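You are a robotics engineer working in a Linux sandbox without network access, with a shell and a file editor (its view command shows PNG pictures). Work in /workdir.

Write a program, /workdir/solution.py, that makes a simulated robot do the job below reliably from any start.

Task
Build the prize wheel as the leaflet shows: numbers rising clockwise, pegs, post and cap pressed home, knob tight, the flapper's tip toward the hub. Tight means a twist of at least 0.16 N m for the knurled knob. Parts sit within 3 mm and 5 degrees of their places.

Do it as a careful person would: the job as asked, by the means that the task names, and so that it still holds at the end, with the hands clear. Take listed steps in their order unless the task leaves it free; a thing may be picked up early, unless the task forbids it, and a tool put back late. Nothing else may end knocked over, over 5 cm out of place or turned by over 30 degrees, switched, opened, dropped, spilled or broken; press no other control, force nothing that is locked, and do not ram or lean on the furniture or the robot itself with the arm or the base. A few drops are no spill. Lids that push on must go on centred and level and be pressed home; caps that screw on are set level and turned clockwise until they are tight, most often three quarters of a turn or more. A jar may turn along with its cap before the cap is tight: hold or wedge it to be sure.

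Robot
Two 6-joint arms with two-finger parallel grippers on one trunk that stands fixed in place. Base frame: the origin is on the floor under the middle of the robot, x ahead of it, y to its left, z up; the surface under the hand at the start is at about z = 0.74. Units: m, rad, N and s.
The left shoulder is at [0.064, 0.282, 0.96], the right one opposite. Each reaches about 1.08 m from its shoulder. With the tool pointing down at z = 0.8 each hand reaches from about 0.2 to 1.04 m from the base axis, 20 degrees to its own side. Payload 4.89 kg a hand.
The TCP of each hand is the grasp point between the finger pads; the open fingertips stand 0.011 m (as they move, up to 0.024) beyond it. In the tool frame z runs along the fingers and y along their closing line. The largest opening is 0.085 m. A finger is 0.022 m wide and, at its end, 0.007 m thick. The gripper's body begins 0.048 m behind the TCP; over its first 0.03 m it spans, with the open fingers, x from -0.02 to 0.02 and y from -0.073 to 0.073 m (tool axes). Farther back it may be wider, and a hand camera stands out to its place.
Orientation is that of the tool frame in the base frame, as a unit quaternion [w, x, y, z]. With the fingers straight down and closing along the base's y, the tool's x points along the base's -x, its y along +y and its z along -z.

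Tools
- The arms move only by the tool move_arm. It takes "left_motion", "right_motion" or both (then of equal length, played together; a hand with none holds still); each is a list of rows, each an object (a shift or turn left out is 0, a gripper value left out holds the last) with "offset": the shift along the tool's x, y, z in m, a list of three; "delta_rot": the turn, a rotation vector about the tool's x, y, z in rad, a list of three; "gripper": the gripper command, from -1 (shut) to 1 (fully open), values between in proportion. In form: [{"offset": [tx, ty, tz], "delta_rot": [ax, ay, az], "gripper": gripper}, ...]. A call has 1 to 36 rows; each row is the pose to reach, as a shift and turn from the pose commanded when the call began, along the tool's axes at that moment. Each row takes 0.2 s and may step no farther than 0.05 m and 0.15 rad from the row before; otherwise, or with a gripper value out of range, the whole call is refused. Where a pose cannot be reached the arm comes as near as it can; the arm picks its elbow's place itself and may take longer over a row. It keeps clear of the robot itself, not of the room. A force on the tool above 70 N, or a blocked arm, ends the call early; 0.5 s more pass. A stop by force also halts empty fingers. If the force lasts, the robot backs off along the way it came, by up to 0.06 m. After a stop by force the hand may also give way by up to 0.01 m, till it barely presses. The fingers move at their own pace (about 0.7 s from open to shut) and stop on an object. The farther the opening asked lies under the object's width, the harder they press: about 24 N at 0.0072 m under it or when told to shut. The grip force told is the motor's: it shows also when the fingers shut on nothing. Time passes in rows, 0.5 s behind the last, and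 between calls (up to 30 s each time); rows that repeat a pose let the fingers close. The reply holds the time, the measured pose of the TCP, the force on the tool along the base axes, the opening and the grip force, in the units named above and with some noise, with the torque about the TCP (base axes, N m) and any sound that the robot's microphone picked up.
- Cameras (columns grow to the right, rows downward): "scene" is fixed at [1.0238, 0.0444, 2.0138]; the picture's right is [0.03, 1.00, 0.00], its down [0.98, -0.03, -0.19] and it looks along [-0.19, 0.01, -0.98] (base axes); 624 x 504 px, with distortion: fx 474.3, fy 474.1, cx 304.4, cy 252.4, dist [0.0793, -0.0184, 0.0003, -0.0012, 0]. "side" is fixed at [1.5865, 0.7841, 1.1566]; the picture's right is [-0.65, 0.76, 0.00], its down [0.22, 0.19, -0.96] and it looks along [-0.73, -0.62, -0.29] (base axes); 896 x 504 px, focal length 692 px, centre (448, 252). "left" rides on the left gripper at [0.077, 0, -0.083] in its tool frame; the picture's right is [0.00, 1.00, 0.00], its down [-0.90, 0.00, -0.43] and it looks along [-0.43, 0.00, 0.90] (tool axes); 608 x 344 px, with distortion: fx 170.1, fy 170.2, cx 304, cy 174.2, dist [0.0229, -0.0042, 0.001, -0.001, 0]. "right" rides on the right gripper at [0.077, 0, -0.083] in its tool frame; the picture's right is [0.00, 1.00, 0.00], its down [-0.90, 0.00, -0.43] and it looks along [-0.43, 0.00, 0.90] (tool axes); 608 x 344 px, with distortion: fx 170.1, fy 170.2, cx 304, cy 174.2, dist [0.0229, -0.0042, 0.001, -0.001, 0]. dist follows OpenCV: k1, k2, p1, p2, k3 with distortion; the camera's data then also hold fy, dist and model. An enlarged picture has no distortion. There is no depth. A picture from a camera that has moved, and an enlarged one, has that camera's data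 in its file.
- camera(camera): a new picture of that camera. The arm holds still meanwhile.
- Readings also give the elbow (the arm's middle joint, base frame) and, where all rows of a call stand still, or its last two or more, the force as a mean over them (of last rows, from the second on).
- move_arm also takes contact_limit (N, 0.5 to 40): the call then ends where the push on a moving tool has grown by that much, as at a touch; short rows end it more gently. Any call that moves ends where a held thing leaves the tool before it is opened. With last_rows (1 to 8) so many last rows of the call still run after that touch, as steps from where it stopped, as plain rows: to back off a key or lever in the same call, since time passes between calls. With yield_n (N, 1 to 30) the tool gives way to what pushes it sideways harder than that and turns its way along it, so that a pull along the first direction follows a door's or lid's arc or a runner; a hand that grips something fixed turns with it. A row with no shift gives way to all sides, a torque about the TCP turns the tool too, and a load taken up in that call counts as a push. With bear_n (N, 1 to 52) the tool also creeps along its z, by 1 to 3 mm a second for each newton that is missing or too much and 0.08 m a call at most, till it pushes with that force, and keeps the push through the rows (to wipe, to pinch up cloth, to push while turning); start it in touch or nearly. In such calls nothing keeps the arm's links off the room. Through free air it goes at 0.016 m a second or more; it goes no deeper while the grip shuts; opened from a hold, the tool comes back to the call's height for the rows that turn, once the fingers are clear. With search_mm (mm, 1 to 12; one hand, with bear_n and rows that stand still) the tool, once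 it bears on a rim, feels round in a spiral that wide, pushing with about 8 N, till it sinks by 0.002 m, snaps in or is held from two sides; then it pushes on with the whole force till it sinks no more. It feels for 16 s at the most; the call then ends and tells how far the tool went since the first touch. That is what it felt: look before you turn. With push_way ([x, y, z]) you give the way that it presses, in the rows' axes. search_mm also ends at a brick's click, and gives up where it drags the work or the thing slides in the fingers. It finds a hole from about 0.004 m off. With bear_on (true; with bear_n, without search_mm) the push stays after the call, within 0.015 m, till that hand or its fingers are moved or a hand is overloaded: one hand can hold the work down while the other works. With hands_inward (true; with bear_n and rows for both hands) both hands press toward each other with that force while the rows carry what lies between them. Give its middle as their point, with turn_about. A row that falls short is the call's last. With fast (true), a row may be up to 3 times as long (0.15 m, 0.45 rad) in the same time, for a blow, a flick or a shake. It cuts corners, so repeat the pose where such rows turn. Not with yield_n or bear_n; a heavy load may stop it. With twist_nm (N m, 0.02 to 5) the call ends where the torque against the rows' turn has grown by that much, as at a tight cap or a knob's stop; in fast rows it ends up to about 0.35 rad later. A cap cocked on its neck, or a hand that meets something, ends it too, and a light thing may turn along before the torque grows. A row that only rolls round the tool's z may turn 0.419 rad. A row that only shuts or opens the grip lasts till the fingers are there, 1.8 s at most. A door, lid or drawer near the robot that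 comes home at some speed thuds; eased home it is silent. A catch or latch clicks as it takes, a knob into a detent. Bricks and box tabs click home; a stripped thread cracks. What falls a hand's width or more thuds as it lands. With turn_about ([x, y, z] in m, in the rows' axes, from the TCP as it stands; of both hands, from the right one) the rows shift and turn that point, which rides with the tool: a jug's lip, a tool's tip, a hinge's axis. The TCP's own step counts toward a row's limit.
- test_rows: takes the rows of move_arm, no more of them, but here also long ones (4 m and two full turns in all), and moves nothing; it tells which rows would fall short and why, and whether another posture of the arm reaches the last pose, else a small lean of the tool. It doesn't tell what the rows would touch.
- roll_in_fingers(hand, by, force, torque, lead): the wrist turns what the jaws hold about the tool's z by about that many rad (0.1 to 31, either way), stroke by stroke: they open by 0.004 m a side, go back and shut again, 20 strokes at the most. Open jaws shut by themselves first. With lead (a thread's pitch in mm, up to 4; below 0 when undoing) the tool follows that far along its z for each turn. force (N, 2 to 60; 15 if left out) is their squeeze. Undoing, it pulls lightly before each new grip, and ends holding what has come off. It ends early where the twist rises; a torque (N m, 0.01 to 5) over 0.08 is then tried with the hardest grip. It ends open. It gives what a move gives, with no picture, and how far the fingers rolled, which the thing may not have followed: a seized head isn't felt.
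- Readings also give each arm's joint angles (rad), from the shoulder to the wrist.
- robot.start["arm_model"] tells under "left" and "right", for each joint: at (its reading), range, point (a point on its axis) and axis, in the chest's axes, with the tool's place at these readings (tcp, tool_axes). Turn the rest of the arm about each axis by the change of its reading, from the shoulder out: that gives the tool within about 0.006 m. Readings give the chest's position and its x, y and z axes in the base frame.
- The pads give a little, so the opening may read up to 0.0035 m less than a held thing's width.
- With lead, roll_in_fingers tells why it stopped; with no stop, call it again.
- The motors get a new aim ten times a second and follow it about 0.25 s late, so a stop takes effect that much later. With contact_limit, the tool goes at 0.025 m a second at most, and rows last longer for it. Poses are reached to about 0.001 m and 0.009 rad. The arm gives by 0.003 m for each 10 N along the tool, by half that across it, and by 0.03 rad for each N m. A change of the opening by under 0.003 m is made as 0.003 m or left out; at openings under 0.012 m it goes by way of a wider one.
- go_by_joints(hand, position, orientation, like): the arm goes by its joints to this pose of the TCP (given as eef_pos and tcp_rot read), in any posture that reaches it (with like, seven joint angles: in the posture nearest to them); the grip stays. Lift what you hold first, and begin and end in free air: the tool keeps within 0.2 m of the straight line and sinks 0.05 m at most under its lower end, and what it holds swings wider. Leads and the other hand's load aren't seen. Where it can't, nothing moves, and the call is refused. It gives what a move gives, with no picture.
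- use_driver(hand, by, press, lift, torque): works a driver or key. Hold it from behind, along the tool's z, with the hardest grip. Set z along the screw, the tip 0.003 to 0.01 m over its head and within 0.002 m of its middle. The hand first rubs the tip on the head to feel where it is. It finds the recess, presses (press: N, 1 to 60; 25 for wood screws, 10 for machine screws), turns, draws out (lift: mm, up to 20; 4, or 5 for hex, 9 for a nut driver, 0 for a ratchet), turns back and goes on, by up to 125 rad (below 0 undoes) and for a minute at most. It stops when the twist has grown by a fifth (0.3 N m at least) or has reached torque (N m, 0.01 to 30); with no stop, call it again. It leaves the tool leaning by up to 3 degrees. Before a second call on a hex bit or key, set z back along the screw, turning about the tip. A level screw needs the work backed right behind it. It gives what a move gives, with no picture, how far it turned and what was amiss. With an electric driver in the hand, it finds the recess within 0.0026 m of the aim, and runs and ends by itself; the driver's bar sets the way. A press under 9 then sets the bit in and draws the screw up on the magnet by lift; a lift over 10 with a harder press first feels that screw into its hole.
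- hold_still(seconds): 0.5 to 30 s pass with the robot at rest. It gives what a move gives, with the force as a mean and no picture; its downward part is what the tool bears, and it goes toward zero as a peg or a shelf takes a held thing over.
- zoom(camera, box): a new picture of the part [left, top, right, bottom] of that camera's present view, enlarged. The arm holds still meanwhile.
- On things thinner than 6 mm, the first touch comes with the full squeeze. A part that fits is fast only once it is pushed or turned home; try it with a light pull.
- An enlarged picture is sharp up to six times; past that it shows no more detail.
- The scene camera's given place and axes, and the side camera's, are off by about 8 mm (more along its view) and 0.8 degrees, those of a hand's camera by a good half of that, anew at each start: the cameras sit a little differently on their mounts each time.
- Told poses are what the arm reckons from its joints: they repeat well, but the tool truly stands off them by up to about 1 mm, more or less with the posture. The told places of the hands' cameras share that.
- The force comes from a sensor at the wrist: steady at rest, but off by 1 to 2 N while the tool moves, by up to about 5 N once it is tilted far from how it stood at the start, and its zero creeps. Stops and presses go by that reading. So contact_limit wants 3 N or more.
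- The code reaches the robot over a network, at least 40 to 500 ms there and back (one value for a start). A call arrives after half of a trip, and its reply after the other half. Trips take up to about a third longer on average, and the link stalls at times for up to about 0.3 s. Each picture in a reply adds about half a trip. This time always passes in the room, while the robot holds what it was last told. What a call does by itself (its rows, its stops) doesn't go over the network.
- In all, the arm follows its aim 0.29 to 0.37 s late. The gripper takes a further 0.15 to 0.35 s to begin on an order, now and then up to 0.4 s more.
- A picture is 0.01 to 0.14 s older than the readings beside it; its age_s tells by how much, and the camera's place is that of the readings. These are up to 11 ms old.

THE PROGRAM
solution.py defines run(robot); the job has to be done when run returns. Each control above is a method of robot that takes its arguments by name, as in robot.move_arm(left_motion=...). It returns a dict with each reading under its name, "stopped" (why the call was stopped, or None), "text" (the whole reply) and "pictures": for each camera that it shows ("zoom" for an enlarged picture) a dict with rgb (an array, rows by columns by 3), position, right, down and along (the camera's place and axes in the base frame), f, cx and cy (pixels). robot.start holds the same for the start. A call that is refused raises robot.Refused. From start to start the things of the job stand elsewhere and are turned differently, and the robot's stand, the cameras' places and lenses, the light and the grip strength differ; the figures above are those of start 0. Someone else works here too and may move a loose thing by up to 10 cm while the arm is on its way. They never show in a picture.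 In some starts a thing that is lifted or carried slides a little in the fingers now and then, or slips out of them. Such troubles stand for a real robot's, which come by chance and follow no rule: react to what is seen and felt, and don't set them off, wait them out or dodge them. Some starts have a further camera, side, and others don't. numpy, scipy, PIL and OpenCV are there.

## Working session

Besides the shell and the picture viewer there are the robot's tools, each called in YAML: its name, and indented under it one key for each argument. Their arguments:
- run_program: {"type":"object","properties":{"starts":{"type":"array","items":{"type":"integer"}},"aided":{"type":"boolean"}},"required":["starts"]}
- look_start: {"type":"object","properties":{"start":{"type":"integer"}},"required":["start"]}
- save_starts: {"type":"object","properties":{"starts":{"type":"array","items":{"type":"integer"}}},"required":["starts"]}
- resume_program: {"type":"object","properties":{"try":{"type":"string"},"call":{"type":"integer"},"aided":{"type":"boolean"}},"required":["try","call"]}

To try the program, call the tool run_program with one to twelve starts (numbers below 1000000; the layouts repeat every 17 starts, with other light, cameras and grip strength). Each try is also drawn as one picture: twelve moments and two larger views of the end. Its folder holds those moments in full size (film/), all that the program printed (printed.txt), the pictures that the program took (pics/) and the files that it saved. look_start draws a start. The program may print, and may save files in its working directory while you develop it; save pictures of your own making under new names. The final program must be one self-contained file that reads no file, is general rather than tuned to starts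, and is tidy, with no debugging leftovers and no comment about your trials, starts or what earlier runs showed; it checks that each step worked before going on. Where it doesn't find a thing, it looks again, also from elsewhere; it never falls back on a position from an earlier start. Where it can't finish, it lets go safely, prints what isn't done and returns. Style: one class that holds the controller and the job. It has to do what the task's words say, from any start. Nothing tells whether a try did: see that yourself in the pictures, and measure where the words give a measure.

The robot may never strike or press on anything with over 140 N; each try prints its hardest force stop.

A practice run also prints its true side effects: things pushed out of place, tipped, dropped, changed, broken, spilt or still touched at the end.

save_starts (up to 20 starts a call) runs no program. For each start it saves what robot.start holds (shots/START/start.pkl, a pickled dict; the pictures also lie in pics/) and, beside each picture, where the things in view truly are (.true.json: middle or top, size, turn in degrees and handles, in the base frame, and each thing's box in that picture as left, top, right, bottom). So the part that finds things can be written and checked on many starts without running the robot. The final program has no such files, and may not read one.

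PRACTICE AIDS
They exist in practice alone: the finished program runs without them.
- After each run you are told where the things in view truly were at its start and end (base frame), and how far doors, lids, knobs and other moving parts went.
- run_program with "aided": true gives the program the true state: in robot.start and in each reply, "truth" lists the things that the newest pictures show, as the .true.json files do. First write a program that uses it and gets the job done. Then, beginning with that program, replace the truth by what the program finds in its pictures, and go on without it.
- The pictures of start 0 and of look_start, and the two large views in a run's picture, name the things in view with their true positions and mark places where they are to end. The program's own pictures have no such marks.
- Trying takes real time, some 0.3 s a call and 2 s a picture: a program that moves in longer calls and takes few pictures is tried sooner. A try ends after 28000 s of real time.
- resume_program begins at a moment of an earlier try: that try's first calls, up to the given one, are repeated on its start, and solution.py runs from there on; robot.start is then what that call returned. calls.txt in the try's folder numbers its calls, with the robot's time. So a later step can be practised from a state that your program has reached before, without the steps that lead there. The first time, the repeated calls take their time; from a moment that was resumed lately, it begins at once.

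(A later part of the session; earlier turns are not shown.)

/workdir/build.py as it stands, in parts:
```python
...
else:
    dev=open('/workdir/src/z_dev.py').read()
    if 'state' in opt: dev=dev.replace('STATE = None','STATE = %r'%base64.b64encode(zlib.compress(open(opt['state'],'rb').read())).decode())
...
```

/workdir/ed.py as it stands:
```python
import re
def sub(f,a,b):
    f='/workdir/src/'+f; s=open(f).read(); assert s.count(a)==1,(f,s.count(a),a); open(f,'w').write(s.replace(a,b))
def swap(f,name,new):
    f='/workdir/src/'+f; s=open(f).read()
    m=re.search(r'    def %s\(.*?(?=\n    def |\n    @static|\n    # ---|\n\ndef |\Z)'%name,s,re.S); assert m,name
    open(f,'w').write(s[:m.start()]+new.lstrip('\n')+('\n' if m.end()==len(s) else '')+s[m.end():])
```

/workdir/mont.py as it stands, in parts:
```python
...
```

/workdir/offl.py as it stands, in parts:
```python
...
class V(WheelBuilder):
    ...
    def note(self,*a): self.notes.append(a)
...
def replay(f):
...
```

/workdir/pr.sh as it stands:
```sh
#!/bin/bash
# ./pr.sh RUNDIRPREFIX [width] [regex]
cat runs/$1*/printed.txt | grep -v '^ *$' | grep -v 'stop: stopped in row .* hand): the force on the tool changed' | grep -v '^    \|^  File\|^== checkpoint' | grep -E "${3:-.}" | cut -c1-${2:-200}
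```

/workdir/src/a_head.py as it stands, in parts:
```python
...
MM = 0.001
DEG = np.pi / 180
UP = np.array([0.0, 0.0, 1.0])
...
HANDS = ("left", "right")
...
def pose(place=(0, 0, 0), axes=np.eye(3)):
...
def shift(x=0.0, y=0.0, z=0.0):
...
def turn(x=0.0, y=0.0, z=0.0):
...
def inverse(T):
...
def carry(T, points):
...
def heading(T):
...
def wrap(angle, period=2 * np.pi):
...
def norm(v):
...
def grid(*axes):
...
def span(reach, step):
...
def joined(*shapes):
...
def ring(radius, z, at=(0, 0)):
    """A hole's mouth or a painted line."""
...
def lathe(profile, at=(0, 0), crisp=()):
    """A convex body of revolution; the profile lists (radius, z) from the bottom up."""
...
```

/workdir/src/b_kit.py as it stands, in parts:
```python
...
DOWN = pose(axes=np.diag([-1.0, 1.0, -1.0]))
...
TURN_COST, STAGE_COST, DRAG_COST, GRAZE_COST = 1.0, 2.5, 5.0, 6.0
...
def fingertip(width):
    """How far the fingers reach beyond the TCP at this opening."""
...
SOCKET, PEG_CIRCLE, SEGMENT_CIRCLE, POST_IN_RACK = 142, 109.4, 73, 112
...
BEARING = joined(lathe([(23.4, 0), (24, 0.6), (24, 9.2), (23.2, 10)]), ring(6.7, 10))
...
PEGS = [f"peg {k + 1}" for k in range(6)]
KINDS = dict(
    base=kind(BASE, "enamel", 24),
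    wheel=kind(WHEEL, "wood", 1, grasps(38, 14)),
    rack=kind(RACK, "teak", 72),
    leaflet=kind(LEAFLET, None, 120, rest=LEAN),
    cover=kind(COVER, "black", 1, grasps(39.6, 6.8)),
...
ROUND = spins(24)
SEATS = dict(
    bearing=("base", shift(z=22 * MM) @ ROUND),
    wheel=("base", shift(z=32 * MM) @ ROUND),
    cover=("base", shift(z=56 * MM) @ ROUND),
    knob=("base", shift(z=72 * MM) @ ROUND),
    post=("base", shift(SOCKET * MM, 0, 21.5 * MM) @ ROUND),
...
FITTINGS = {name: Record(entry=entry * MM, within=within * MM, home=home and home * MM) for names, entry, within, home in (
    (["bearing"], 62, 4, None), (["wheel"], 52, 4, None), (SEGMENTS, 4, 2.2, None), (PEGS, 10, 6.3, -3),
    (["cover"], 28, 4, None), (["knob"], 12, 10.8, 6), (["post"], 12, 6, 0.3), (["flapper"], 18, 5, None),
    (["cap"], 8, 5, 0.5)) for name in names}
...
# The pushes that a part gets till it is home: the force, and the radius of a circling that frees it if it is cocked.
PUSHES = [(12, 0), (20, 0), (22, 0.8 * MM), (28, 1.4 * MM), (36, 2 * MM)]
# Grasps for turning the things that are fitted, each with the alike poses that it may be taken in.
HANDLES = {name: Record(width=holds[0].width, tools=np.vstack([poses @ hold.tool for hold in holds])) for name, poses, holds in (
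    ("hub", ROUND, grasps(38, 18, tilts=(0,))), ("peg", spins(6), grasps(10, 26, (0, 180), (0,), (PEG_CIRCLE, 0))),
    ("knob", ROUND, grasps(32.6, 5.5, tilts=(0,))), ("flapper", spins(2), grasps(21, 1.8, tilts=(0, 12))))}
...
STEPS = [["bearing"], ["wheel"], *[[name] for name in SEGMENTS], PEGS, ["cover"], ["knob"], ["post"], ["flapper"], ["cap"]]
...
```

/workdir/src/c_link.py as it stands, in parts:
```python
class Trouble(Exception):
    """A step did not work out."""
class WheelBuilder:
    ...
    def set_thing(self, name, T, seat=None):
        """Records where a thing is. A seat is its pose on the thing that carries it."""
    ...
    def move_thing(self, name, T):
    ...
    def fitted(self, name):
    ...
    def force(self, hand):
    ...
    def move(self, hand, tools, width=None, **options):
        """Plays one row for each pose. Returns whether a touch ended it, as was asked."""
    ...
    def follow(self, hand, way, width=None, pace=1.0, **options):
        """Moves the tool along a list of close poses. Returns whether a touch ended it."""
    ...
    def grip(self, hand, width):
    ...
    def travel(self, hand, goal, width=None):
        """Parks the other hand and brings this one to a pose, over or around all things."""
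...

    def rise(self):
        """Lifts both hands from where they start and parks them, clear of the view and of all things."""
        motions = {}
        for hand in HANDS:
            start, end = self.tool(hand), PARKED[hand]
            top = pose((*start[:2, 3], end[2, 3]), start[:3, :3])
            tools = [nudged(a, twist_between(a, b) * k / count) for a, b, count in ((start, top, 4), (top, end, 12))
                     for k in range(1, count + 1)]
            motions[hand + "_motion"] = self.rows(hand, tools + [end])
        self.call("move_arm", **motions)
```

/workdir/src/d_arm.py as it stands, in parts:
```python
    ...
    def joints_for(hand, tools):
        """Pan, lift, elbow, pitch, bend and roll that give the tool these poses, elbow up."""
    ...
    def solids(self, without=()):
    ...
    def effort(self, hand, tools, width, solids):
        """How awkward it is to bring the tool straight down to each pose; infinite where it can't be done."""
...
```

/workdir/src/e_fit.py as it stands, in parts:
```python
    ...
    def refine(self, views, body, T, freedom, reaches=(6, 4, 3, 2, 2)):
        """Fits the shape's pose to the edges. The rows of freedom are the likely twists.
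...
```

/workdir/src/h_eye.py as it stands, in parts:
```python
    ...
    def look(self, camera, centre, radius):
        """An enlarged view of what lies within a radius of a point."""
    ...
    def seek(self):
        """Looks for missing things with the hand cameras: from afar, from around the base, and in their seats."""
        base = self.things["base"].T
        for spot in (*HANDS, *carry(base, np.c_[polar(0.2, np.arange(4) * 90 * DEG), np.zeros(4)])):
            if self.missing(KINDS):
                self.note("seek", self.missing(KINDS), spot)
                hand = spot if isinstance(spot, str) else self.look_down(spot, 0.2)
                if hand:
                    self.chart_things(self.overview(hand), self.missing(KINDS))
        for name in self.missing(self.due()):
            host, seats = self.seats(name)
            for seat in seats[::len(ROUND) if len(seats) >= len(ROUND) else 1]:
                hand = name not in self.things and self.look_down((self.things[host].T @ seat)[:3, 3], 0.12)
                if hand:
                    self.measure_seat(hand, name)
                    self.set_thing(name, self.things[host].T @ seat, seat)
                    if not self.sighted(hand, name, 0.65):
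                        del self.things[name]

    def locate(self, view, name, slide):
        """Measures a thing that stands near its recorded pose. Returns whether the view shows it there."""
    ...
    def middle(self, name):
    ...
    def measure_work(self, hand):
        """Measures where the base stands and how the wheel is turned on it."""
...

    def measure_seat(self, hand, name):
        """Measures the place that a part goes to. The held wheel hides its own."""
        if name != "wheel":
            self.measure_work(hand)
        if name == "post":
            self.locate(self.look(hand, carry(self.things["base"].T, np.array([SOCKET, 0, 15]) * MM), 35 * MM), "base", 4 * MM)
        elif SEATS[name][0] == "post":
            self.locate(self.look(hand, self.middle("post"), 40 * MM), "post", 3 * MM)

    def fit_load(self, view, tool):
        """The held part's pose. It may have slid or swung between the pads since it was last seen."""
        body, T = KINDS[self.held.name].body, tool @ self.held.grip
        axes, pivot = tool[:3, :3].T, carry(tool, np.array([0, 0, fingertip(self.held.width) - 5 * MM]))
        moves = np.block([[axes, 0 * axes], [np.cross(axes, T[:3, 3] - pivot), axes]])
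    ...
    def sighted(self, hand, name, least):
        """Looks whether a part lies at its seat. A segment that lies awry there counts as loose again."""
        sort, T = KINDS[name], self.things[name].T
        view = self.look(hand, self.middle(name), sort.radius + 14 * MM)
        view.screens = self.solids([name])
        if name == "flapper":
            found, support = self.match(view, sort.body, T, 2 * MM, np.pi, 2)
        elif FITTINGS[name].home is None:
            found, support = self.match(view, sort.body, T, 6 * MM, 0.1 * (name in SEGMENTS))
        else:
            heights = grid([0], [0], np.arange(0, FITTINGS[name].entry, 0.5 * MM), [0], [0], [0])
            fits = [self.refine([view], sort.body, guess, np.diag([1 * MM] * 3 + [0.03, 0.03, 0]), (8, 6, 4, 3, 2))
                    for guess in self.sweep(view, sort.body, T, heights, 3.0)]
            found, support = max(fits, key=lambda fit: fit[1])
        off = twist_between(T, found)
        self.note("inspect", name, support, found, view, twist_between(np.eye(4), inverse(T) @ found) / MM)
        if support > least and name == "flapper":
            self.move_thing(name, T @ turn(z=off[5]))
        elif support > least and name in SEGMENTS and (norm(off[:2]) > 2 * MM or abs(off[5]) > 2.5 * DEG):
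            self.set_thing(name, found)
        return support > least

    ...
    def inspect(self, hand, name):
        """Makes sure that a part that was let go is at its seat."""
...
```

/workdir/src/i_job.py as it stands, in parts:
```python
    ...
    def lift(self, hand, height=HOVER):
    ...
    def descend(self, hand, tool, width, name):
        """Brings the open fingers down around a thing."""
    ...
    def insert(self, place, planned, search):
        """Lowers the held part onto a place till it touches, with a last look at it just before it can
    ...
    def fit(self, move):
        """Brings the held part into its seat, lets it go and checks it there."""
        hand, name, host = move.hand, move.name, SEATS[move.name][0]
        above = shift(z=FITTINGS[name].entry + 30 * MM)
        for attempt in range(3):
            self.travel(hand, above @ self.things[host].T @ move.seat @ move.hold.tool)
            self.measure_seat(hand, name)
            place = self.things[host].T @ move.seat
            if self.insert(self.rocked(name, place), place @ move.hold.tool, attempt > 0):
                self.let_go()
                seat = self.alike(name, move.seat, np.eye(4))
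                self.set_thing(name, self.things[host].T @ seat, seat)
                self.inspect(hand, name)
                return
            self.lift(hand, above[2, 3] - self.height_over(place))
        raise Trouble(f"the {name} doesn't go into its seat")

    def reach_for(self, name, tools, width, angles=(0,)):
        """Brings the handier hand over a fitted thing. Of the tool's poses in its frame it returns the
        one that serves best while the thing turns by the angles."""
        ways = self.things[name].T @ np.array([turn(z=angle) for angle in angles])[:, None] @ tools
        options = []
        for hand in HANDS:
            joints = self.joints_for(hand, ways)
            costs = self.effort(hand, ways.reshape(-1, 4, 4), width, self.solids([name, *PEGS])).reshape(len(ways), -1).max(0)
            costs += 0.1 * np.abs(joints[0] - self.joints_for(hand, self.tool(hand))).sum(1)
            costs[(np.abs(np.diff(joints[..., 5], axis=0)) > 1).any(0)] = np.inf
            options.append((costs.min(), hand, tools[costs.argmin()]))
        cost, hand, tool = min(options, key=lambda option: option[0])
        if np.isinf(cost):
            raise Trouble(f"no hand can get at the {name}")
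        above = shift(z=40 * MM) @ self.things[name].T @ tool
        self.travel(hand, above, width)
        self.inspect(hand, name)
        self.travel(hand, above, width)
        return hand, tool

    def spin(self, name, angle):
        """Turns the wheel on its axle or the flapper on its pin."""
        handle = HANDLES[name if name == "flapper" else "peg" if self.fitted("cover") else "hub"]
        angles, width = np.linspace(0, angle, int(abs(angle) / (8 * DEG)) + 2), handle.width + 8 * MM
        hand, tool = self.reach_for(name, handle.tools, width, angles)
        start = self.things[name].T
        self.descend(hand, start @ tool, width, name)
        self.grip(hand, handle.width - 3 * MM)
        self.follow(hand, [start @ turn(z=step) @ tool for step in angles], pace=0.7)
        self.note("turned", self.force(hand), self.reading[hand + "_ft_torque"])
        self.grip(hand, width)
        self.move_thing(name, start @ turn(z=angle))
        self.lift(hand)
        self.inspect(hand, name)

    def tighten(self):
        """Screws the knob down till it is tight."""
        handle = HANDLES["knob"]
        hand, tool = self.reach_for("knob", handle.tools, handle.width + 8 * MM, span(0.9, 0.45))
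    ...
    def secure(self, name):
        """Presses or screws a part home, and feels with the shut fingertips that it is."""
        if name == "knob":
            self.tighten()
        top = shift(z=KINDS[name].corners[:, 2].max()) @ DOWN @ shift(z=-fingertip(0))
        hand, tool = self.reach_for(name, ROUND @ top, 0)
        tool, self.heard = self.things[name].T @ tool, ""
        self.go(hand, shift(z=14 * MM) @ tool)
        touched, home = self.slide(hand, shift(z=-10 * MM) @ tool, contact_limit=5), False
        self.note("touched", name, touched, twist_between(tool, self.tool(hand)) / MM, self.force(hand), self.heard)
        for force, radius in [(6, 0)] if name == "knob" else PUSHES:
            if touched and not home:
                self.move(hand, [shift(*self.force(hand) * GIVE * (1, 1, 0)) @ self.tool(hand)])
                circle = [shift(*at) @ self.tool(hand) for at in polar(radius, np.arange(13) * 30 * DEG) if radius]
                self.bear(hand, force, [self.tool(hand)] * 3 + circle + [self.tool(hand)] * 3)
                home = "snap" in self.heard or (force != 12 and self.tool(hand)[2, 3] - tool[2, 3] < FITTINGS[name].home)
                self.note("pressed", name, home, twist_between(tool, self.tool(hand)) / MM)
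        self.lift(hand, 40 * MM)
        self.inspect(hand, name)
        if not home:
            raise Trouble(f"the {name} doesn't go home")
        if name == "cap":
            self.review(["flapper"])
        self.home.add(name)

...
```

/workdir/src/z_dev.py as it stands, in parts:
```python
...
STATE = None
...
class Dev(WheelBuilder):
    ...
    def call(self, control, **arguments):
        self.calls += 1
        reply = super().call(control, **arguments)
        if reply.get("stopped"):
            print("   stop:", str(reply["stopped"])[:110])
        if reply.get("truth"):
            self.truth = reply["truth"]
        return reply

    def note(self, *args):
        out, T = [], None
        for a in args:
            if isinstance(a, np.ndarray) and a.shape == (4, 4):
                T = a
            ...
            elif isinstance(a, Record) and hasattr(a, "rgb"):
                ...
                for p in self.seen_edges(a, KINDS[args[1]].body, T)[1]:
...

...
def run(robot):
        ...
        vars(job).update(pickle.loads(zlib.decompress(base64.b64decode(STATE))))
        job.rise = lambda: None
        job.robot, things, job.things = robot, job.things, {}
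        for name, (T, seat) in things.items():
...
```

View /workdir/runs/020_start24/film.png

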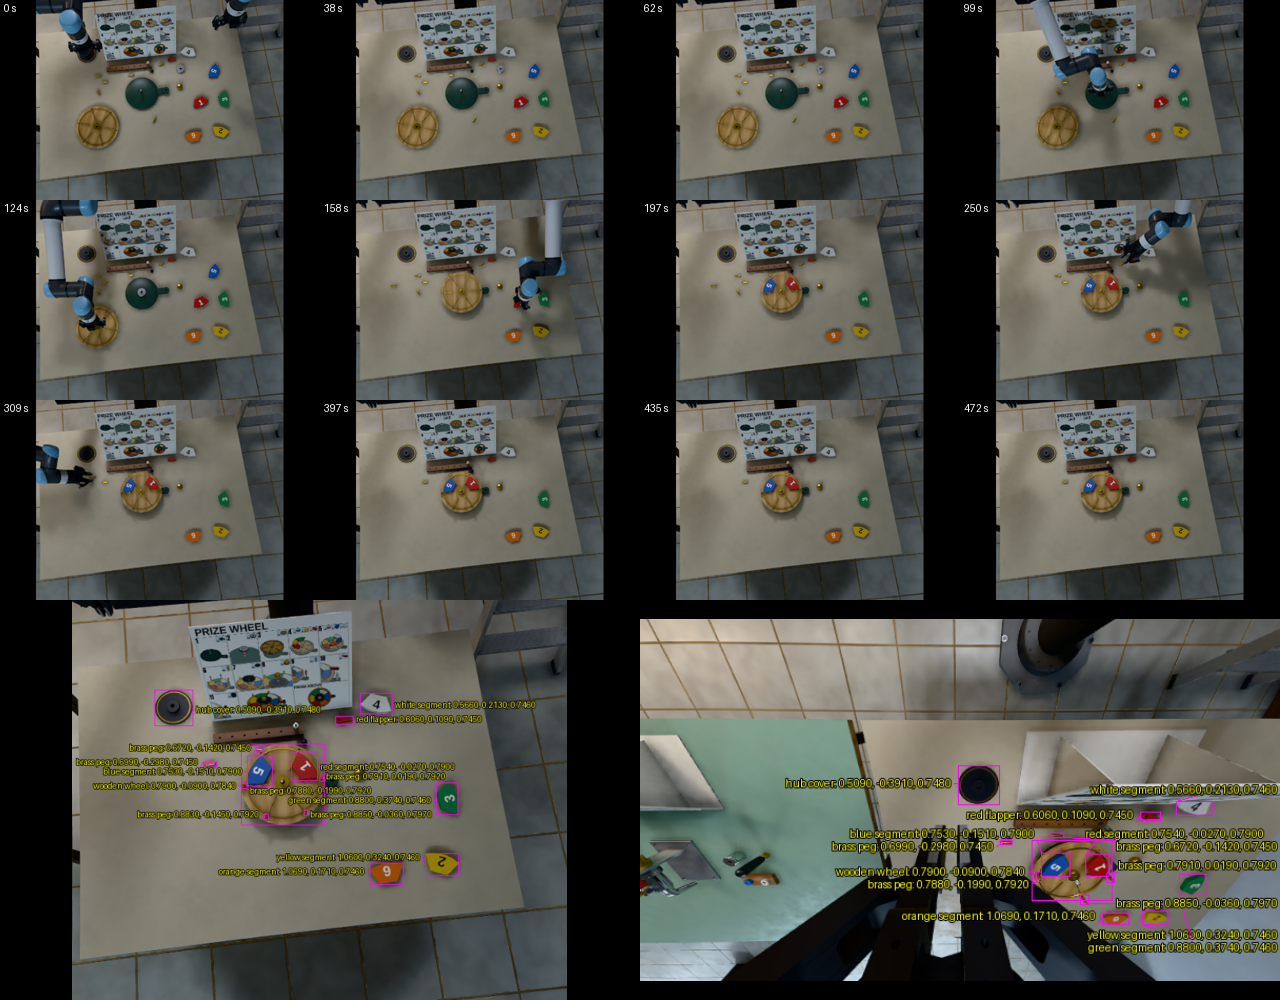

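```bash
cd /workdir; ./pr.sh 020_start23 150 | grep -B5 -A2 -E 'Setback' | cut -c1-120 | grep -v 'adjust\|calibrate'; ./pr.sh 020_start21 120 | grep -B2 -A3 -E 'Setback: the peg'; ./pr.sh 020_start21 150 'cap' | head -8
```

```text
[43 61s] plan bearing right  tilt 0 w48 cost 0.2 turn 0 
[45 76s] locate bearing 0.5165 (654.4 113.3 -0.2 h0.0 t0.0) v001
Setback: the bearing isn't where it was.
[48 83s] work base 0.9031 (790.7 -139.3 0.0 h90.4 t0.0)
[58 83s] plan bearing right  tilt 0 w48 cost 0.2 turn 0 
[60 98s] locate bearing 0.5384 (654.5 113.3 -0.2 h0.0 t0.0) v002
Setback: the bearing isn't where it was.
[63 104s] work base 0.9068 (790.7 -139.3 0.0 h90.4 t0.0)
[73 104s] seek ['bearing'] left
--
[227 360s] down peg 2 True 4.674 [0.2 0.1 1.5] [-0.1  -0.33  4.6  -3.43  0.76  6.7 ]
[230 363s] locate wheel 0.7634 (789.9 -137.8 31.0 h114.6 t0.0) v046
[231 363s] inspect peg 2 0.394 (852.8 -49.1 39.7 h114.7 t1.6) v047 [ -0.34   0.58   6.74 -19.35 -20.65  -0.  ]
[233 367s] locate wheel 0.9363 (789.4 -139.6 30.9 h114.3 t0.0) v048
[234 367s] inspect peg 2 0.3287 (853.3 -51.1 41.0 h114.3 t2.9) v049 [ -0.27   0.06   8.16 -50.69  -2.57  -0.  ]
Setback: the peg 2 isn't in its seat.
[237 373s] work wheel 0.9582 (790.4 -139.5 30.9 h114.3 t0.0)
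[247 373s] seek ['peg 6'] left
--
[368 532s] down post True 0.4549 [-0.4 -0.4  2.6] [ 0.03 -0.44  0.45 -0.19 -0.08 -4.56]
[371 535s] locate wheel 0.9283 (790.3 -140.6 31.0 h114.1 t0.0) v081
[372 535s] inspect post 0.2983 (787.3 1.0 26.6 h91.5 t1.5) v082 [-0.71 -0.04  5.18 13.95 21.46  0.  ]
[374 537s] locate wheel 0.8839 (790.4 -140.4 31.0 h114.3 t0.0) v083
[375 537s] inspect post 0.4904 (788.0 1.4 32.0 h91.5 t1.9) v084 [ -0.28  -0.71  10.56 -15.08  29.64  -0.  ]
Setback: the post isn't in its seat.
[378 544s] work wheel 0.9313 (790.7 -139.9 31.0 h114.3 t0.0)
[388 544s] seek ['post', 'peg 6'] left
[59 110s] plan peg 3 left  tilt 35 w10 cost 2.8 turn 0 [0.6  0.25]
[62 118s] locate peg 3 0 (932.3 -74.4 5.0 h99.7 t90.0) v006
Setback: the peg 3 isn't where it was.
[65 126s] work base 0.9659 (789.8 -139.5 0.1 h89.9 t0.0)
[75 126s] plan wheel right  tilt -12 w38 cost 0.3 turn 0 
[77 143s] locate wheel 0.9536 (964.4 -425.7 -0.2 h-7.3 t0.0) v007
[319 545s] plan cap left  tilt -12 w18 cost 0.2 turn 0 
[321 549s] locate cap 0.9815 (952.8 134.5 -0.3 h0.0 t0.0) v078
[330 562s] load cap 0.7742 (790.8 2.2 81.9 h-15.1 t0.0) v081 [-0.3   0.25  0.09  0.02  0.02  2.11]
[331 564s] down cap True 1.342 [ 0.3 -0.3  1.3] [ 0.55  0.04  1.34  0.41 -0.09  1.27]
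[335 567s] inspect cap 0.9815 (790.3 2.4 67.7 h90.2 t0.3) v083 [-0.19 -0.11  1.35  3.08 -5.08 -0.  ]
[338 570s] inspect cap 1 (790.4 2.6 67.7 h90.2 t0.6) v085 [-0.07 -0.19  1.36  5.94 -9.48 -0.  ]
[340 574s] touched cap True [-0.59 -0.07  1.37  1.73 -2.24 -3.05] [-0.3  0.1  1.9] 
[342 577s] pressed cap False [-0.29 -0.27  1.17  1.21 -6.21 -5.29]
```

```bash
cd /workdir; python3 mont.py view/m.png 3 0.8 runs/020_start21*/v{077,101,103,105,107,109}*.jpg
```

```text
(no output)
```

View /workdir/view/m.png

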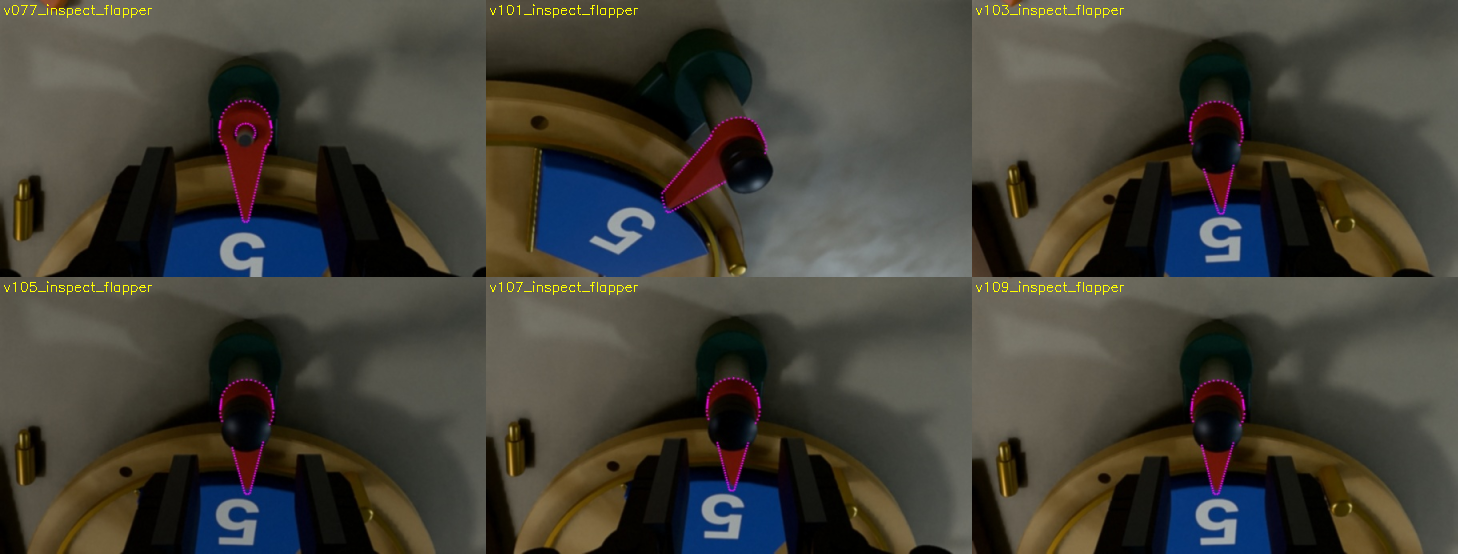

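```bash
cd /workdir; python3 mont.py view/m.png 3 0.8 runs/020_start23*/v{001,047,049,082,084}*.jpg runs/020_start21*/v085*.jpg; cat src/e_fit.py
```

```text
    # ------------------------------------------------------------ fitting shapes to pictures

    @staticmethod
    def view_of(picture):
        """A picture as a pinhole view with smooth, nearly linear colours."""
        rgb, f = np.asarray(picture["rgb"], np.uint8), float(picture["f"])
        if picture.get("dist") is not None:
            K = np.array([[f, 0, picture["cx"]], [0, picture.get("fy", f), picture["cy"]], [0, 0, 1]])
            rgb = cv2.undistort(rgb, K, np.asarray(picture["dist"], float), None, K * [[1], [f / K[1, 1]], [1]])
        rgb = cv2.GaussianBlur(((rgb.astype(np.float32) + DARK) / 255) ** GAMMA, (0, 0), 0.8)
        axes = Rotation.from_matrix(np.array([picture["right"], picture["down"], picture["along"]]).T)
        told = pose(picture["position"], axes.as_matrix())
        centre = np.array([picture["cx"], picture["cy"] * f / picture.get("fy", f)]) + PIXEL_SHIFT
        return Record(rgb=rgb, told=told, pose=told, f=f, centre=centre, size=np.array(rgb.shape[1::-1]),
                      arms=[], screens=[])

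    @staticmethod
    def project(view, points):
        local = (points - view.pose[:3, 3]) @ view.pose[:3, :3]
        return view.centre + view.f * local[..., :2] / np.maximum(local[..., 2:], 1e-3)

    @staticmethod
    def sample(image, pixels):
        flat = np.asarray(pixels, np.float32).reshape(-1, 2)
        square = np.resize(flat, (len(flat) // 512 + 1, 512, 2))
        values = cv2.remap(image, square, None, cv2.INTER_LINEAR, borderMode=cv2.BORDER_REPLICATE)
        return values.reshape(-1, *image.shape[2:])[:len(flat)].reshape(*pixels.shape[:-1], *image.shape[2:])

    def seen_edges(self, view, body, T):
        """The shape's edge points that the view should show, their pixels and edge normals."""
        eye = view.pose[:3, 3]
        points, tangents = outline_of(body, carry(inverse(T), eye))
        points, tangents = carry(T, points), tangents @ T[:3, :3].T
        pixels = self.project(view, points)
        keep = (pixels > 4).all(1) & (pixels < view.size - 5).all(1)
        keep[keep] = ~hidden(view.screens, points[keep], eye)
        keep[keep] = ~hidden(view.arms, eye + 1.4 * (points[keep] - eye), eye)  # also before the fingers' own edges
        points, pixels = points[keep], pixels[keep]
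        along = unit(self.project(view, points + tangents[keep] * 1e-4) - pixels)
        return points, pixels, along[:, ::-1] * (1, -1)

    def edge_rows(self, view, body, T, reach):
        """How a twist of the shape moves its edges, how far the picture's lie off them, and their weights."""
        points, pixels, normals = self.seen_edges(view, body, T)
        if len(points) < 12:
            return np.zeros((0, 6)), np.zeros(0), np.zeros(0)
        steps = np.arange(-reach - 2, reach + 3)
        line = pixels[:, None] + normals[:, None] * steps[:, None]
        along = normals[:, None, ::-1] * (1, -1)
        profile = sum(self.sample(view.rgb, line + along * k) for k in (-1.5, 0, 1.5))
        profile = profile / profile.mean(1, keepdims=True) @ COLOUR_PLANES.T / GAMMA
        slope = norm(profile[:, 2:] - profile[:, :-2]) / 2
        before, middle, after = slope[:, :-2], slope[:, 1:-1], slope[:, 2:]
        peak = (middle >= before) & (middle > after) & (middle > EDGE_FLOOR)
        merit = peak * np.sqrt(middle) * np.exp(-0.5 * (steps[2:-2] / (0.7 * reach)) ** 2)
        index = np.arange(len(points)), merit.argmax(1)
        a, b, c = before[index], middle[index], after[index]
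        miss = steps[2:-2][index[1]] + 0.5 * (a - c) / np.minimum(a - 2 * b + c, -1e-9)
        weight = peak[index] * b / (b + 2 * EDGE_FLOOR)
        local = (points - view.pose[:3, 3]) @ view.pose[:3, :3]
        pull = np.c_[normals, -(normals * local[:, :2]).sum(1) / local[:, 2]] * view.f / local[:, 2:]
        pull = pull @ view.pose[:3, :3].T
        return np.c_[pull, np.cross(points - T[:3, 3], pull)], np.where(peak[index], miss, 0), weight

    @staticmethod
    def robust_step(rows, miss, weight, amounts, reach):
        """The change of the amounts, each likely within one, that best explains the misses."""
        step = np.zeros(len(amounts))
        for _ in range(4):
            w = weight / (1 + ((miss - rows @ step) / (0.4 * reach)) ** 2)
            step = np.linalg.solve(rows.T @ (rows * w[:, None]) + np.eye(len(step)), rows.T @ (w * miss) - amounts)
        return step

    def refine(self, views, body, T, freedom, reaches=(6, 4, 3, 2, 2)):
        """Fits the shape's pose to the edges. The rows of freedom are the likely twists.

        Returns the pose and how well the pictures bear it out, from 0 to 1."""
        amounts, start, support = np.zeros(len(freedom)), T, 0.0
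        for reach in reaches:
            rows, miss, weight = map(np.concatenate, zip(*[self.edge_rows(v, body, T, reach) for v in views]))
            if not len(rows):
                return start, 0.0
            rows = rows @ freedom.T
            step = self.robust_step(rows, miss, weight * min(1, 60 * len(views) / len(rows)), amounts, reach)
            amounts += step
            T = nudged(start, amounts @ freedom)
            support = float(np.mean(np.minimum(1.5 * weight, 1) * (np.abs(miss - rows @ step) < 1.5)))
        return T, support

    def sweep(self, view, body, T, twists, blur):
        """A few of T's twisted copies: those whose outlines lie on the strongest edges, the best first."""
        points, _, normals = self.seen_edges(view, body, T)
        if len(points) < 12:
            return [T]
        pick = slice(None, None, len(points) // 120 + 1)
        arms, normals = points[pick] - T[:3, 3], normals[pick]
        turns = Rotation.from_rotvec(twists[:, 3:]).as_matrix()
        pixels = self.project(view, arms @ turns.transpose(0, 2, 1) + (T[:3, 3] + twists[:, :3])[:, None])
        smooth = np.log(cv2.GaussianBlur(view.rgb, (0, 0), blur)) @ COLOUR_PLANES.T / GAMMA
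        jump = norm(self.sample(smooth, pixels + normals * blur) - self.sample(smooth, pixels - normals * blur))
        merit, best = (jump / (jump + 0.15)).mean(1), []
        while len(best) < 4 and merit.max() > 0:
            best.append(merit.argmax())
            merit[norm(pixels - pixels[best[-1]]).mean(1) < 2.5 * blur] = 0
        return [nudged(T, twists[k]) for k in best] or [T]

    def contrast(self, view, body, T):
        """How sharply the colour changes across the shape's edges, from 0 to 1."""
        _, pixels, normals = self.seen_edges(view, body, T)
        inner, outer = (np.log(self.sample(view.rgb, pixels + side * normals)) for side in (-1.5, 1.5))
        jump = norm((outer - inner) @ COLOUR_PLANES.T) / GAMMA
        return float((jump / (jump + 0.1)).sum() / max(len(jump), 12))

    def match(self, view, body, T, slide, swing=0.0, steps=8):
        """Finds a shape that stands within slide and swing of T, at T's height."""
        scale = view.f / norm(T[:3, 3] - view.pose[:3, 3])
        step = max(slide / steps, 1.5 / scale)
        angles = span(swing, step / norm(body.edges[:, :3]).max())
        twists = grid(span(slide, step), span(slide, step), [0], [0], [0], angles)
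        T = self.sweep(view, body, T, twists, max(0.7 * step * scale, 1.2))[0]
        freedom = np.diag([4 * MM, 4 * MM, 0.3 * MM, 0, 0, 0.1 if swing else 0])
        return self.refine([view], body, T, freedom, (int(1.5 * step * scale) + 1, 4, 3, 2, 2))
```

View /workdir/view/m.png

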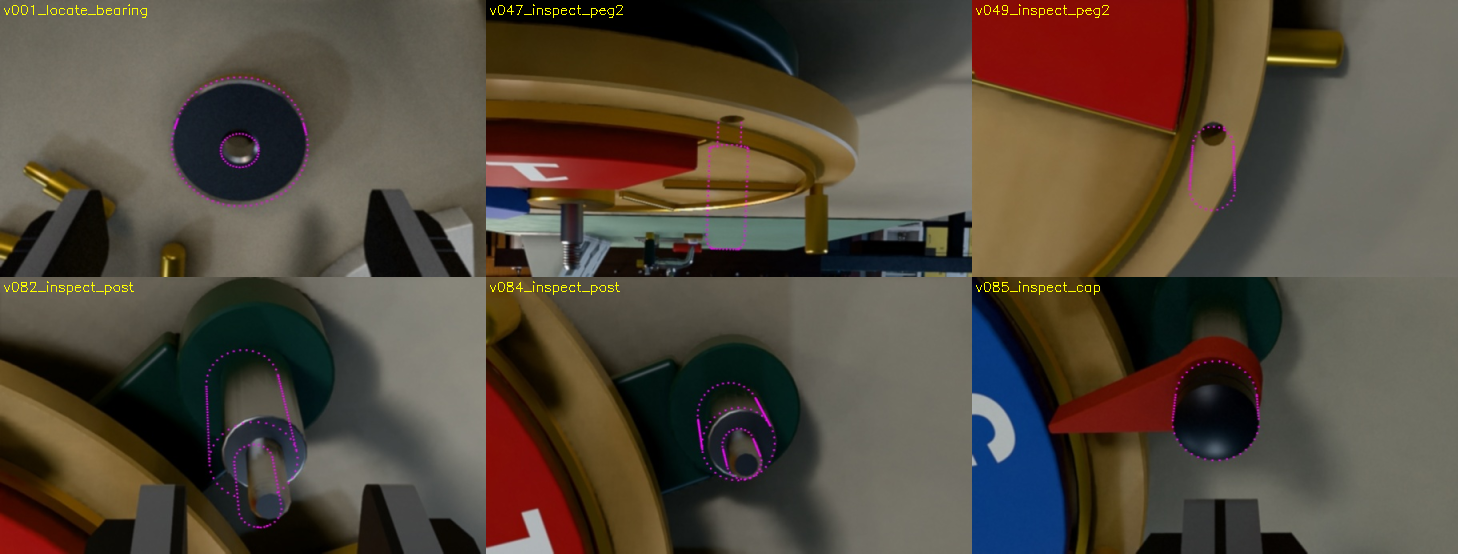

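```bash
cd /workdir; ./pr.sh 020_start23 170 | grep -B8 -E 'down peg 2 True 4.674' | cut -c1-140; cat runs/01[6-9]*/printed.txt runs/020*/printed.txt | grep 'down peg' | awk '{printf "%.1f\n",$7}' | sort -n | tr '\n' ' '; python3 mont.py view/m.png 3 0.8 runs/020_start23*/v{044,045,046}*.jpg
```

```text
[211 332s] turned [0.1 0.5 0.4] [-0.03, 0.05, 0.02]
[214 335s] locate wheel 0.8482 (790.3 -138.7 31.4 h114.4 t0.0) v042
[214 335s] plan peg 2 left  tilt 25 w10 cost 1.9 turn 0 
[218 345s] locate peg 2 0.9449 (741.7 126.8 4.9 h-156.7 t90.0) v043
[220 348s] at grasp [ 0.2   0.18 -0.17  1.44 -3.81 -0.43] [ 0.3 -0.4 -0.8]
[221 350s] grip 0.0099 0.01 [ 0.5 -0.5 -0.3]
[224 356s] locate wheel 0.7247 (786.8 -131.4 31.4 h116.4 t0.0) v044
[226 358s] load peg 2 0.8753 (847.6 -39.5 51.0 h-93.9 t2.2) v045 [ 0.94  0.42 -0.01 -0.05 -0.14 -3.84]
[227 360s] down peg 2 True 4.674 [0.2 0.1 1.5] [-0.1  -0.33  4.6  -3.43  0.76  6.7 ]
0.0 0.0 0.0 0.0 1.4 1.7 1.9 2.0 2.1 2.2 2.2 2.3 2.3 2.3 2.4 2.4 2.5 2.5 2.5 2.6 2.6 2.6 2.6 2.6 2.7 2.8 2.9 2.9 2.9 2.9 3.0 3.0 3.0 3.0 3.0 3.1 3.1 3.1 3.2 3.2 3.3 3.3 3.4 3.4 3.5 3.5 3.6 3.6 3.7 3.7 3.7 3.8 3.8 4.0 4.1 4.5 4.7 5.4 8.5 
```

View /workdir/view/m.png

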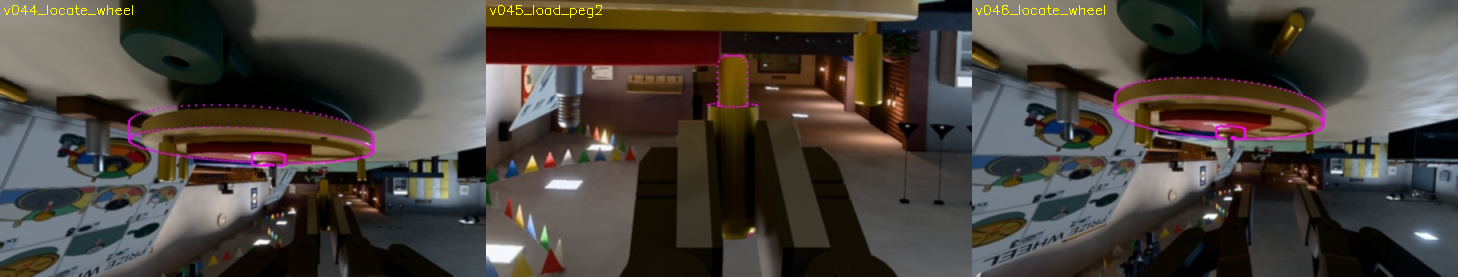

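```bash
cd /workdir; python3 - <<'E'
from ed import *
swap('h_eye.py','measure_seat','''
    def measure_seat(self, hand, name):
        """Measures the place that a part goes to. The held wheel hides its own."""
        if name != "wheel":
            self.measure_work(hand)
        if name == "post":
            base, arm = self.things["base"].T, shift(SOCKET * MM)
            self.locate(self.look(hand, carry(base @ arm, 15 * MM * UP), 35 * MM), "base", 4 * MM)
            socket = (self.things["base"].T @ arm)[:3, 3]
            self.set_thing("base", shift(*socket) @ turn(z=np.arctan2(*(socket - base[:3, 3])[1::-1])) @ inverse(arm))
        elif SEATS[name][0] == "post":
            self.locate(self.look(hand, self.middle("post"), 40 * MM), "post", 3 * MM)
''')
sub('h_eye.py','''            heights = grid([0], [0], np.arange(0, FITTINGS[name].entry, 0.5 * MM), [0], [0], [0])
''','''            aside = span(2 * MM, 1 * MM)
            shifts = grid(aside, aside, np.arange(0, FITTINGS[name].entry, 0.5 * MM), [0], [0], [0])
''')
sub('h_eye.py','sort.body, T, heights, 3.0)','sort.body, T, shifts, 3.0)')
sub('i_job.py','''        above = shift(z=FITTINGS[name].entry + 30 * MM)
        for attempt in range(3):
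''','''        eye = (move.seat @ move.hold.tool @ self.mount[hand])[2, 3] - move.seat[2, 3]
        above = shift(z=max(FITTINGS[name].entry + 30 * MM, 75 * MM - eye))
        for attempt in range(3):
''')
swap('i_job.py','reach_for','''
    def handiest(self, name, tools, width, angles=(0,)):
        """Of the tool's poses in a fitted thing's frame, the one that serves best while the thing, or the
        wheel that carries it, turns by the angles. Returns the effort, the hand and the pose."""
        T = self.things[name].T
        axle = self.things["wheel"].T if name in PEGS else T
        ways = np.array([axle @ turn(z=angle) @ inverse(axle) @ T for angle in angles])[:, None] @ tools
        options = []
        for hand in HANDS:
            joints = self.joints_for(hand, ways)
            costs = self.effort(hand, ways.reshape(-1, 4, 4), width, self.solids([name, *PEGS])).reshape(len(ways), -1).max(0)
            costs += 0.1 * np.abs(joints[0] - self.joints_for(hand, self.tool(hand))).sum(1)
            costs[(np.abs(np.diff(joints[..., 5], axis=0)) > 1).any(0)] = np.inf
            options.append((costs.min(), hand, tools[costs.argmin()]))
        return min(options, key=lambda option: option[0])

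    def reach_for(self, name, tools, width, angles=(0,)):
        """Brings the handier hand over a fitted thing. Returns it and its best pose in the thing's frame."""
        cost, hand, tool = self.handiest(name, tools, width, angles)
        if np.isinf(cost):
            raise Trouble(f"no hand can get at the {name}")
        above = shift(z=40 * MM) @ self.things[name].T @ tool
        self.travel(hand, above, width)
        self.inspect(hand, name)
        self.travel(hand, above, width)
        return hand, tool
''')
swap('i_job.py','spin','''
    def spin(self, name, angle):
        """Turns the wheel on its axle or the flapper on its pin."""
        handle = HANDLES[name if name == "flapper" else "peg" if self.fitted("cover") else "hub"]
        shares, width = np.linspace(0, 1, int(abs(angle) / (8 * DEG)) + 2), handle.width + 8 * MM
        goal = self.things[name].T @ turn(z=angle)
        hand, tool = self.reach_for(name, handle.tools, width, angle * shares)
        start = self.things[name].T
        angle += wrap(heading(inverse(start) @ goal) - angle)
        self.descend(hand, start @ tool, width, name)
        self.grip(hand, handle.width - 3 * MM)
        self.follow(hand, [start @ turn(z=angle * share) @ tool for share in shares], pace=0.7)
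        self.note("turned", self.force(hand), self.reading[hand + "_ft_torque"])
        self.grip(hand, width)
        self.move_thing(name, start @ turn(z=angle))
        self.lift(hand)
        self.inspect(hand, name)
''')
sub('i_job.py','''        if name == "knob":
            self.tighten()
        top = shift(z=KINDS[name].corners[:, 2].max()) @ DOWN @ shift(z=-fingertip(0))
        hand, tool = self.reach_for(name, ROUND @ top, 0)
''','''        tops = ROUND @ shift(z=KINDS[name].corners[:, 2].max()) @ DOWN @ shift(z=-fingertip(0))
        if name == "knob":
            self.tighten()
        elif name in PEGS and self.handiest(name, tops, 0)[0] > 2 * TURN_COST:
            angles = np.array([-90, -60, -30, 30, 60, 90]) * DEG
            self.spin("wheel", min(angles, key=lambda angle: self.handiest(name, tops, 0, [angle])[0] + 0.1 * abs(angle)))
        hand, tool = self.reach_for(name, tops, 0)
''')
sub('b_kit.py','(22, 0.8 * MM), (28, 1.4 * MM), (36, 2 * MM)','(24, 1.2 * MM), (30, 1.7 * MM), (36, 2 * MM)')
sub('z_dev.py','''        if reply.get("truth"):''','''        if reply.get("heard"):
            print("[%d] heard" % self.calls, reply["heard"], control)
        if reply.get("truth"):''')
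E
cat offl.py | head -40; grep -n "def wrap" -A3 src/a_head.py
```

```text
import pickle,time,sys,glob
from mont import mont
exec(''.join(open(f).read() for f in sorted(glob.glob('/workdir/src/[a-y]_*.py'))))
class V(WheelBuilder):
    def __init__(self): self.things={}; self.notes=[]; self.held=None; self.doubt=0; self.table=None; self.chance=np.random.default_rng(0)
    def note(self,*a): self.notes.append(a)
np.set_printoptions(precision=3,suppress=True,linewidth=160)
def to8(im): return np.clip(np.maximum(im,0)**(1/GAMMA)*255-14,0,255).astype(np.uint8)[:,:,::-1].copy()
def replay(f):
    keep,name,T,things,held,tools=pickle.load(open(f,'rb'))
    v=Record(**keep); v.rgb=v.rgb.astype(np.float32)
    S=V()
    for n,(t,seat) in things.items(): S.set_thing(n,t,seat)
    S.held=held and Record(**held); S.tools=tools
    return S,v,name,T
def draw(S,v,body,T,im=None,col=(255,0,255)):
    if im is None: im=to8(v.rgb)
    for p in S.seen_edges(v,body,T)[1]: cv2.circle(im,(int(p[0]*16),int(p[1]*16)),10,col,-1,cv2.LINE_AA,4)
    return im
def state(f):
    S=V(); d=pickle.load(open(f,'rb')); things=d.pop('things'); vars(S).update(d)
    for n,(T,seat) in things.items(): S.set_thing(n,T,seat)
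    return S
def put(S,hand,T):
    S.reading[hand+'_eef_pos']=T[:3,3]; S.reading[hand+'_tcp_rot']=np.roll(Rotation.from_matrix(T[:3,:3]).as_quat(),1)
import json,os
def overviews(run):
    """[(camera, [pictures])] of each overview that a run took"""
    fs=sorted(glob.glob(f'runs/{run}/pics/*.json'),key=lambda f:int(os.path.basename(f).split('_')[0])); out=[]
    for k,f in enumerate(fs):
        n,c=os.path.basename(f)[:-5].split('_')
        if int(n)>0 and c!='zoom': out.append((c,fs[k:k+10]))
    return out
def views_of(S,cam,fs):
    vs=[]
    for f in fs:
        d=json.load(open(f)); d['rgb']=cv2.imread(f[:-5]+'.png')[:,:,::-1]
        v=S.view_of(d); v.pose=v.told@S.trim[cam]
        if cam=='scene': v.arms=[x for h in HANDS for x in placed(HAND,PARKED[h])]
        else: v.arms=placed(fingers(OPEN),v.told@inverse(S.mount[cam]))
62:def wrap(angle, period=2 * np.pi):
63-    return (angle + period / 2) % period - period / 2
64-
65-
```

```bash
cd /workdir; cat > view/b1.py <<'E'
import sys; sys.path.insert(0,'/workdir')
from offl import *
fs=sorted(glob.glob('runs/01[89]*/v*_bearing.pkl')+glob.glob('runs/020*/v*_bearing.pkl'))
bodies={'old':BEARING}
for r in (22.4,22.9,23.2): bodies[r]=joined(BEARING,ring(r,10))
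bodies['slim']=joined(lathe([(23.4, 0), (24, 0.6), (24, 9.2), (23.0, 10)],crisp=(3,)), ring(6.7, 10))
res={k:[] for k in bodies}
for f in fs:
    S,v,name,T=replay(f)
    for k,b in bodies.items():
        T2,s=S.refine([v],b,T,np.diag([4*MM,4*MM,.3*MM,0,0,0])); res[k].append((s,norm((T2-T)[:3,3])*1000))
for k in res:
    a=np.array(res[k]); print(k,len(a),'mean %.2f min'%a[:,0].mean(),np.sort(a[:,0])[:6],'moved',a[:,1].max())
E
python3 view/b1.py; grep -n "def lathe" -A14 src/a_head.py
```

```text
old 41 mean 0.80 min [0.117 0.529 0.568 0.703 0.718 0.733] moved 1.6137981449255971
22.4 41 mean 0.52 min [0.081 0.433 0.447 0.449 0.451 0.464] moved 0.2983316448388198
22.9 41 mean 0.74 min [0.109 0.497 0.519 0.629 0.65  0.658] moved 0.7994570824906628
23.2 41 mean 0.85 min [0.09  0.501 0.804 0.81  0.811 0.82 ] moved 1.8575002296586642
slim 41 mean 0.81 min [0.101 0.501 0.509 0.731 0.748 0.749] moved 0.7147148342251698
136:def lathe(profile, at=(0, 0), crisp=()):
137-    """A convex body of revolution; the profile lists (radius, z) from the bottom up."""
138-    profile = np.array(profile, float)
139-    steps = np.diff(profile, axis=0)
140-    normals = [(0, -1), *unit(np.c_[steps[:, 1], -steps[:, 0]]), (0, 1)]
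141-    edges = [circle(r, z, at, normals[k], normals[k + 1], k in crisp) for k, (r, z) in enumerate(profile)]
142-    cones = [np.r_[at, profile[k], profile[k + 1]] * MM for k in range(len(steps)) if steps[k, 1] > 0.9]
143-    rim = polar(1, np.arange(24) * np.pi / 12)
144-    widest = np.flatnonzero(profile[:, 0] == profile[:, 0].max())[-1]
145-    rings = (profile[widest, 0], profile[0, 1]), profile[widest], profile[-1]
146-    if profile[0, 0] < profile[widest, 0] - 0.1:
147-        rings = profile[0], *rings[1:]
148-    return shape(edges, cones, [solid(np.vstack([np.c_[rim * r + at, np.full(24, z)] for r, z in rings]) * MM)])
149-
150-
```

```bash
cd /workdir; python3 - <<'E'
from ed import *
sub('b_kit.py','ring(6.7, 10))','ring(23.2, 10), ring(6.7, 10))')
E
ls runs/020_start21/ | grep state | tail -12 | tr '\n' ' '; cat > view/e2.py <<'E'

STEPS[:] = STEPS[:3] + [STEPS[6], PEGS[:4]] + STEPS[11:]
MOST_SETBACKS = 1
E
python3 build.py extra=view/e2.py state=runs/020_start21/state0319.pkl
```

```text
state0247.pkl state0262.pkl state0278.pkl state0293.pkl state0302.pkl state0319.pkl state0335.pkl state0368.pkl state0401.pkl state0434.pkl state0457.pkl state0468.pkl 1796 lines
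```

resume_program:
  try: "020_start21"
  call: 319

```text
start 21: the program ran to its end; ended at 546 s after 0 calls; force stops 0; side effects: none; picture: runs/021_start21/film.png
truly, at the start (base frame, m): thrust bearing middle [0.838, 0.269, 0.745], turned 108.0 degrees; wooden wheel middle [0.964, -0.426, 0.752], turned -37.0 degrees; red segment middle [0.999, 0.02, 0.746], turned 147.0 degrees; yellow segment middle [0.733, 0.332, 0.746], turned 89.0 degrees; green segment middle [0.987, 0.363, 0.746], turned 11.0 degrees; white segment middle [0.522, 0.197, 0.746], turned 96.0 degrees; blue segment middle [0.538, 0.331, 0.746], turned 1.0 degrees; orange segment middle [0.694, 0.094, 0.746], turned 75.0 degrees; hub cover middle [0.707, -0.469, 0.748], turned 95.0 degrees; red flapper middle [0.604, -0.012, 0.745], turned 180.0 degrees; brass peg middle [0.665, -0.068, 0.745], turned -98.0 degrees; brass peg middle [0.751, -0.353, 0.745], turned -67.0 degrees; brass peg middle [0.914, -0.071, 0.745], turned 105.0 degrees; brass peg middle [0.702, -0.293, 0.745], turned 158.0 degrees; brass peg middle [0.431, -0.411, 0.745], turned 151.0 degrees; brass peg middle [0.83, 0.078, 0.745], turned 52.0 degrees
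truly, at the end (base frame, m): thrust bearing middle [0.79, -0.14, 0.767], turned 72.0 degrees; wooden wheel middle [0.79, -0.139, 0.784], turned -29.0 degrees; red segment middle [0.853, -0.175, 0.79], turned 61.0 degrees; yellow segment middle [0.733, 0.332, 0.746], turned 89.0 degrees; green segment middle [0.987, 0.363, 0.746], turned 11.0 degrees; white segment middle [0.522, 0.197, 0.746], turned 96.0 degrees; blue segment middle [0.789, -0.068, 0.79], turned -179.0 degrees; orange segment middle [0.694, 0.094, 0.746], turned 75.0 degrees; hub cover middle [0.707, -0.469, 0.748], turned 95.0 degrees; red flapper middle [0.79, -0.013, 0.801], turned 90.0 degrees; brass peg middle [0.665, -0.068, 0.745], turned -98.0 degrees; brass peg middle [0.736, -0.234, 0.792], turned 107.0 degrees; brass peg middle [0.681, -0.14, 0.792], turned -33.0 degrees; brass peg middle [0.702, -0.293, 0.745], turned 158.0 degrees; brass peg middle [0.844, -0.045, 0.792], turned 4.0 degrees; brass peg middle [0.899, -0.138, 0.792], turned 46.0 degrees
Traceback (most recent call last):
  File "solution.py", line 1787, in run
    job.build()
    ~~~~~~~~~^^
  File "solution.py", line 1691, in build
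    self.checkpoint()
    ~~~~~~~~~~~~~~~^^
  File "solution.py", line 1767, in checkpoint
    pickle.dump(keep, open("state%04d.pkl" % self.calls, "wb"))
    ~~~~~~~~~~~^^^^^^^^^^^^^^^^^^^^^^^^^^^^^^^^^^^^^^^^^^^^^^^^
AttributeError: Can't get local object 'run.<locals>.<lambda>'

real 0 s, 319 calls
```

```bash
cd /workdir; python3 - <<'E'
from ed import *
sub('z_dev.py','''        job.rise = lambda: None
''','')
sub('z_dev.py','''    def note(self, *args):''','''    def rise(self):
        if not STATE:
            super().rise()

    def note(self, *args):''')
E
python3 build.py extra=view/e2.py state=runs/020_start21/state0319.pkl
```

```text
1799 lines
```

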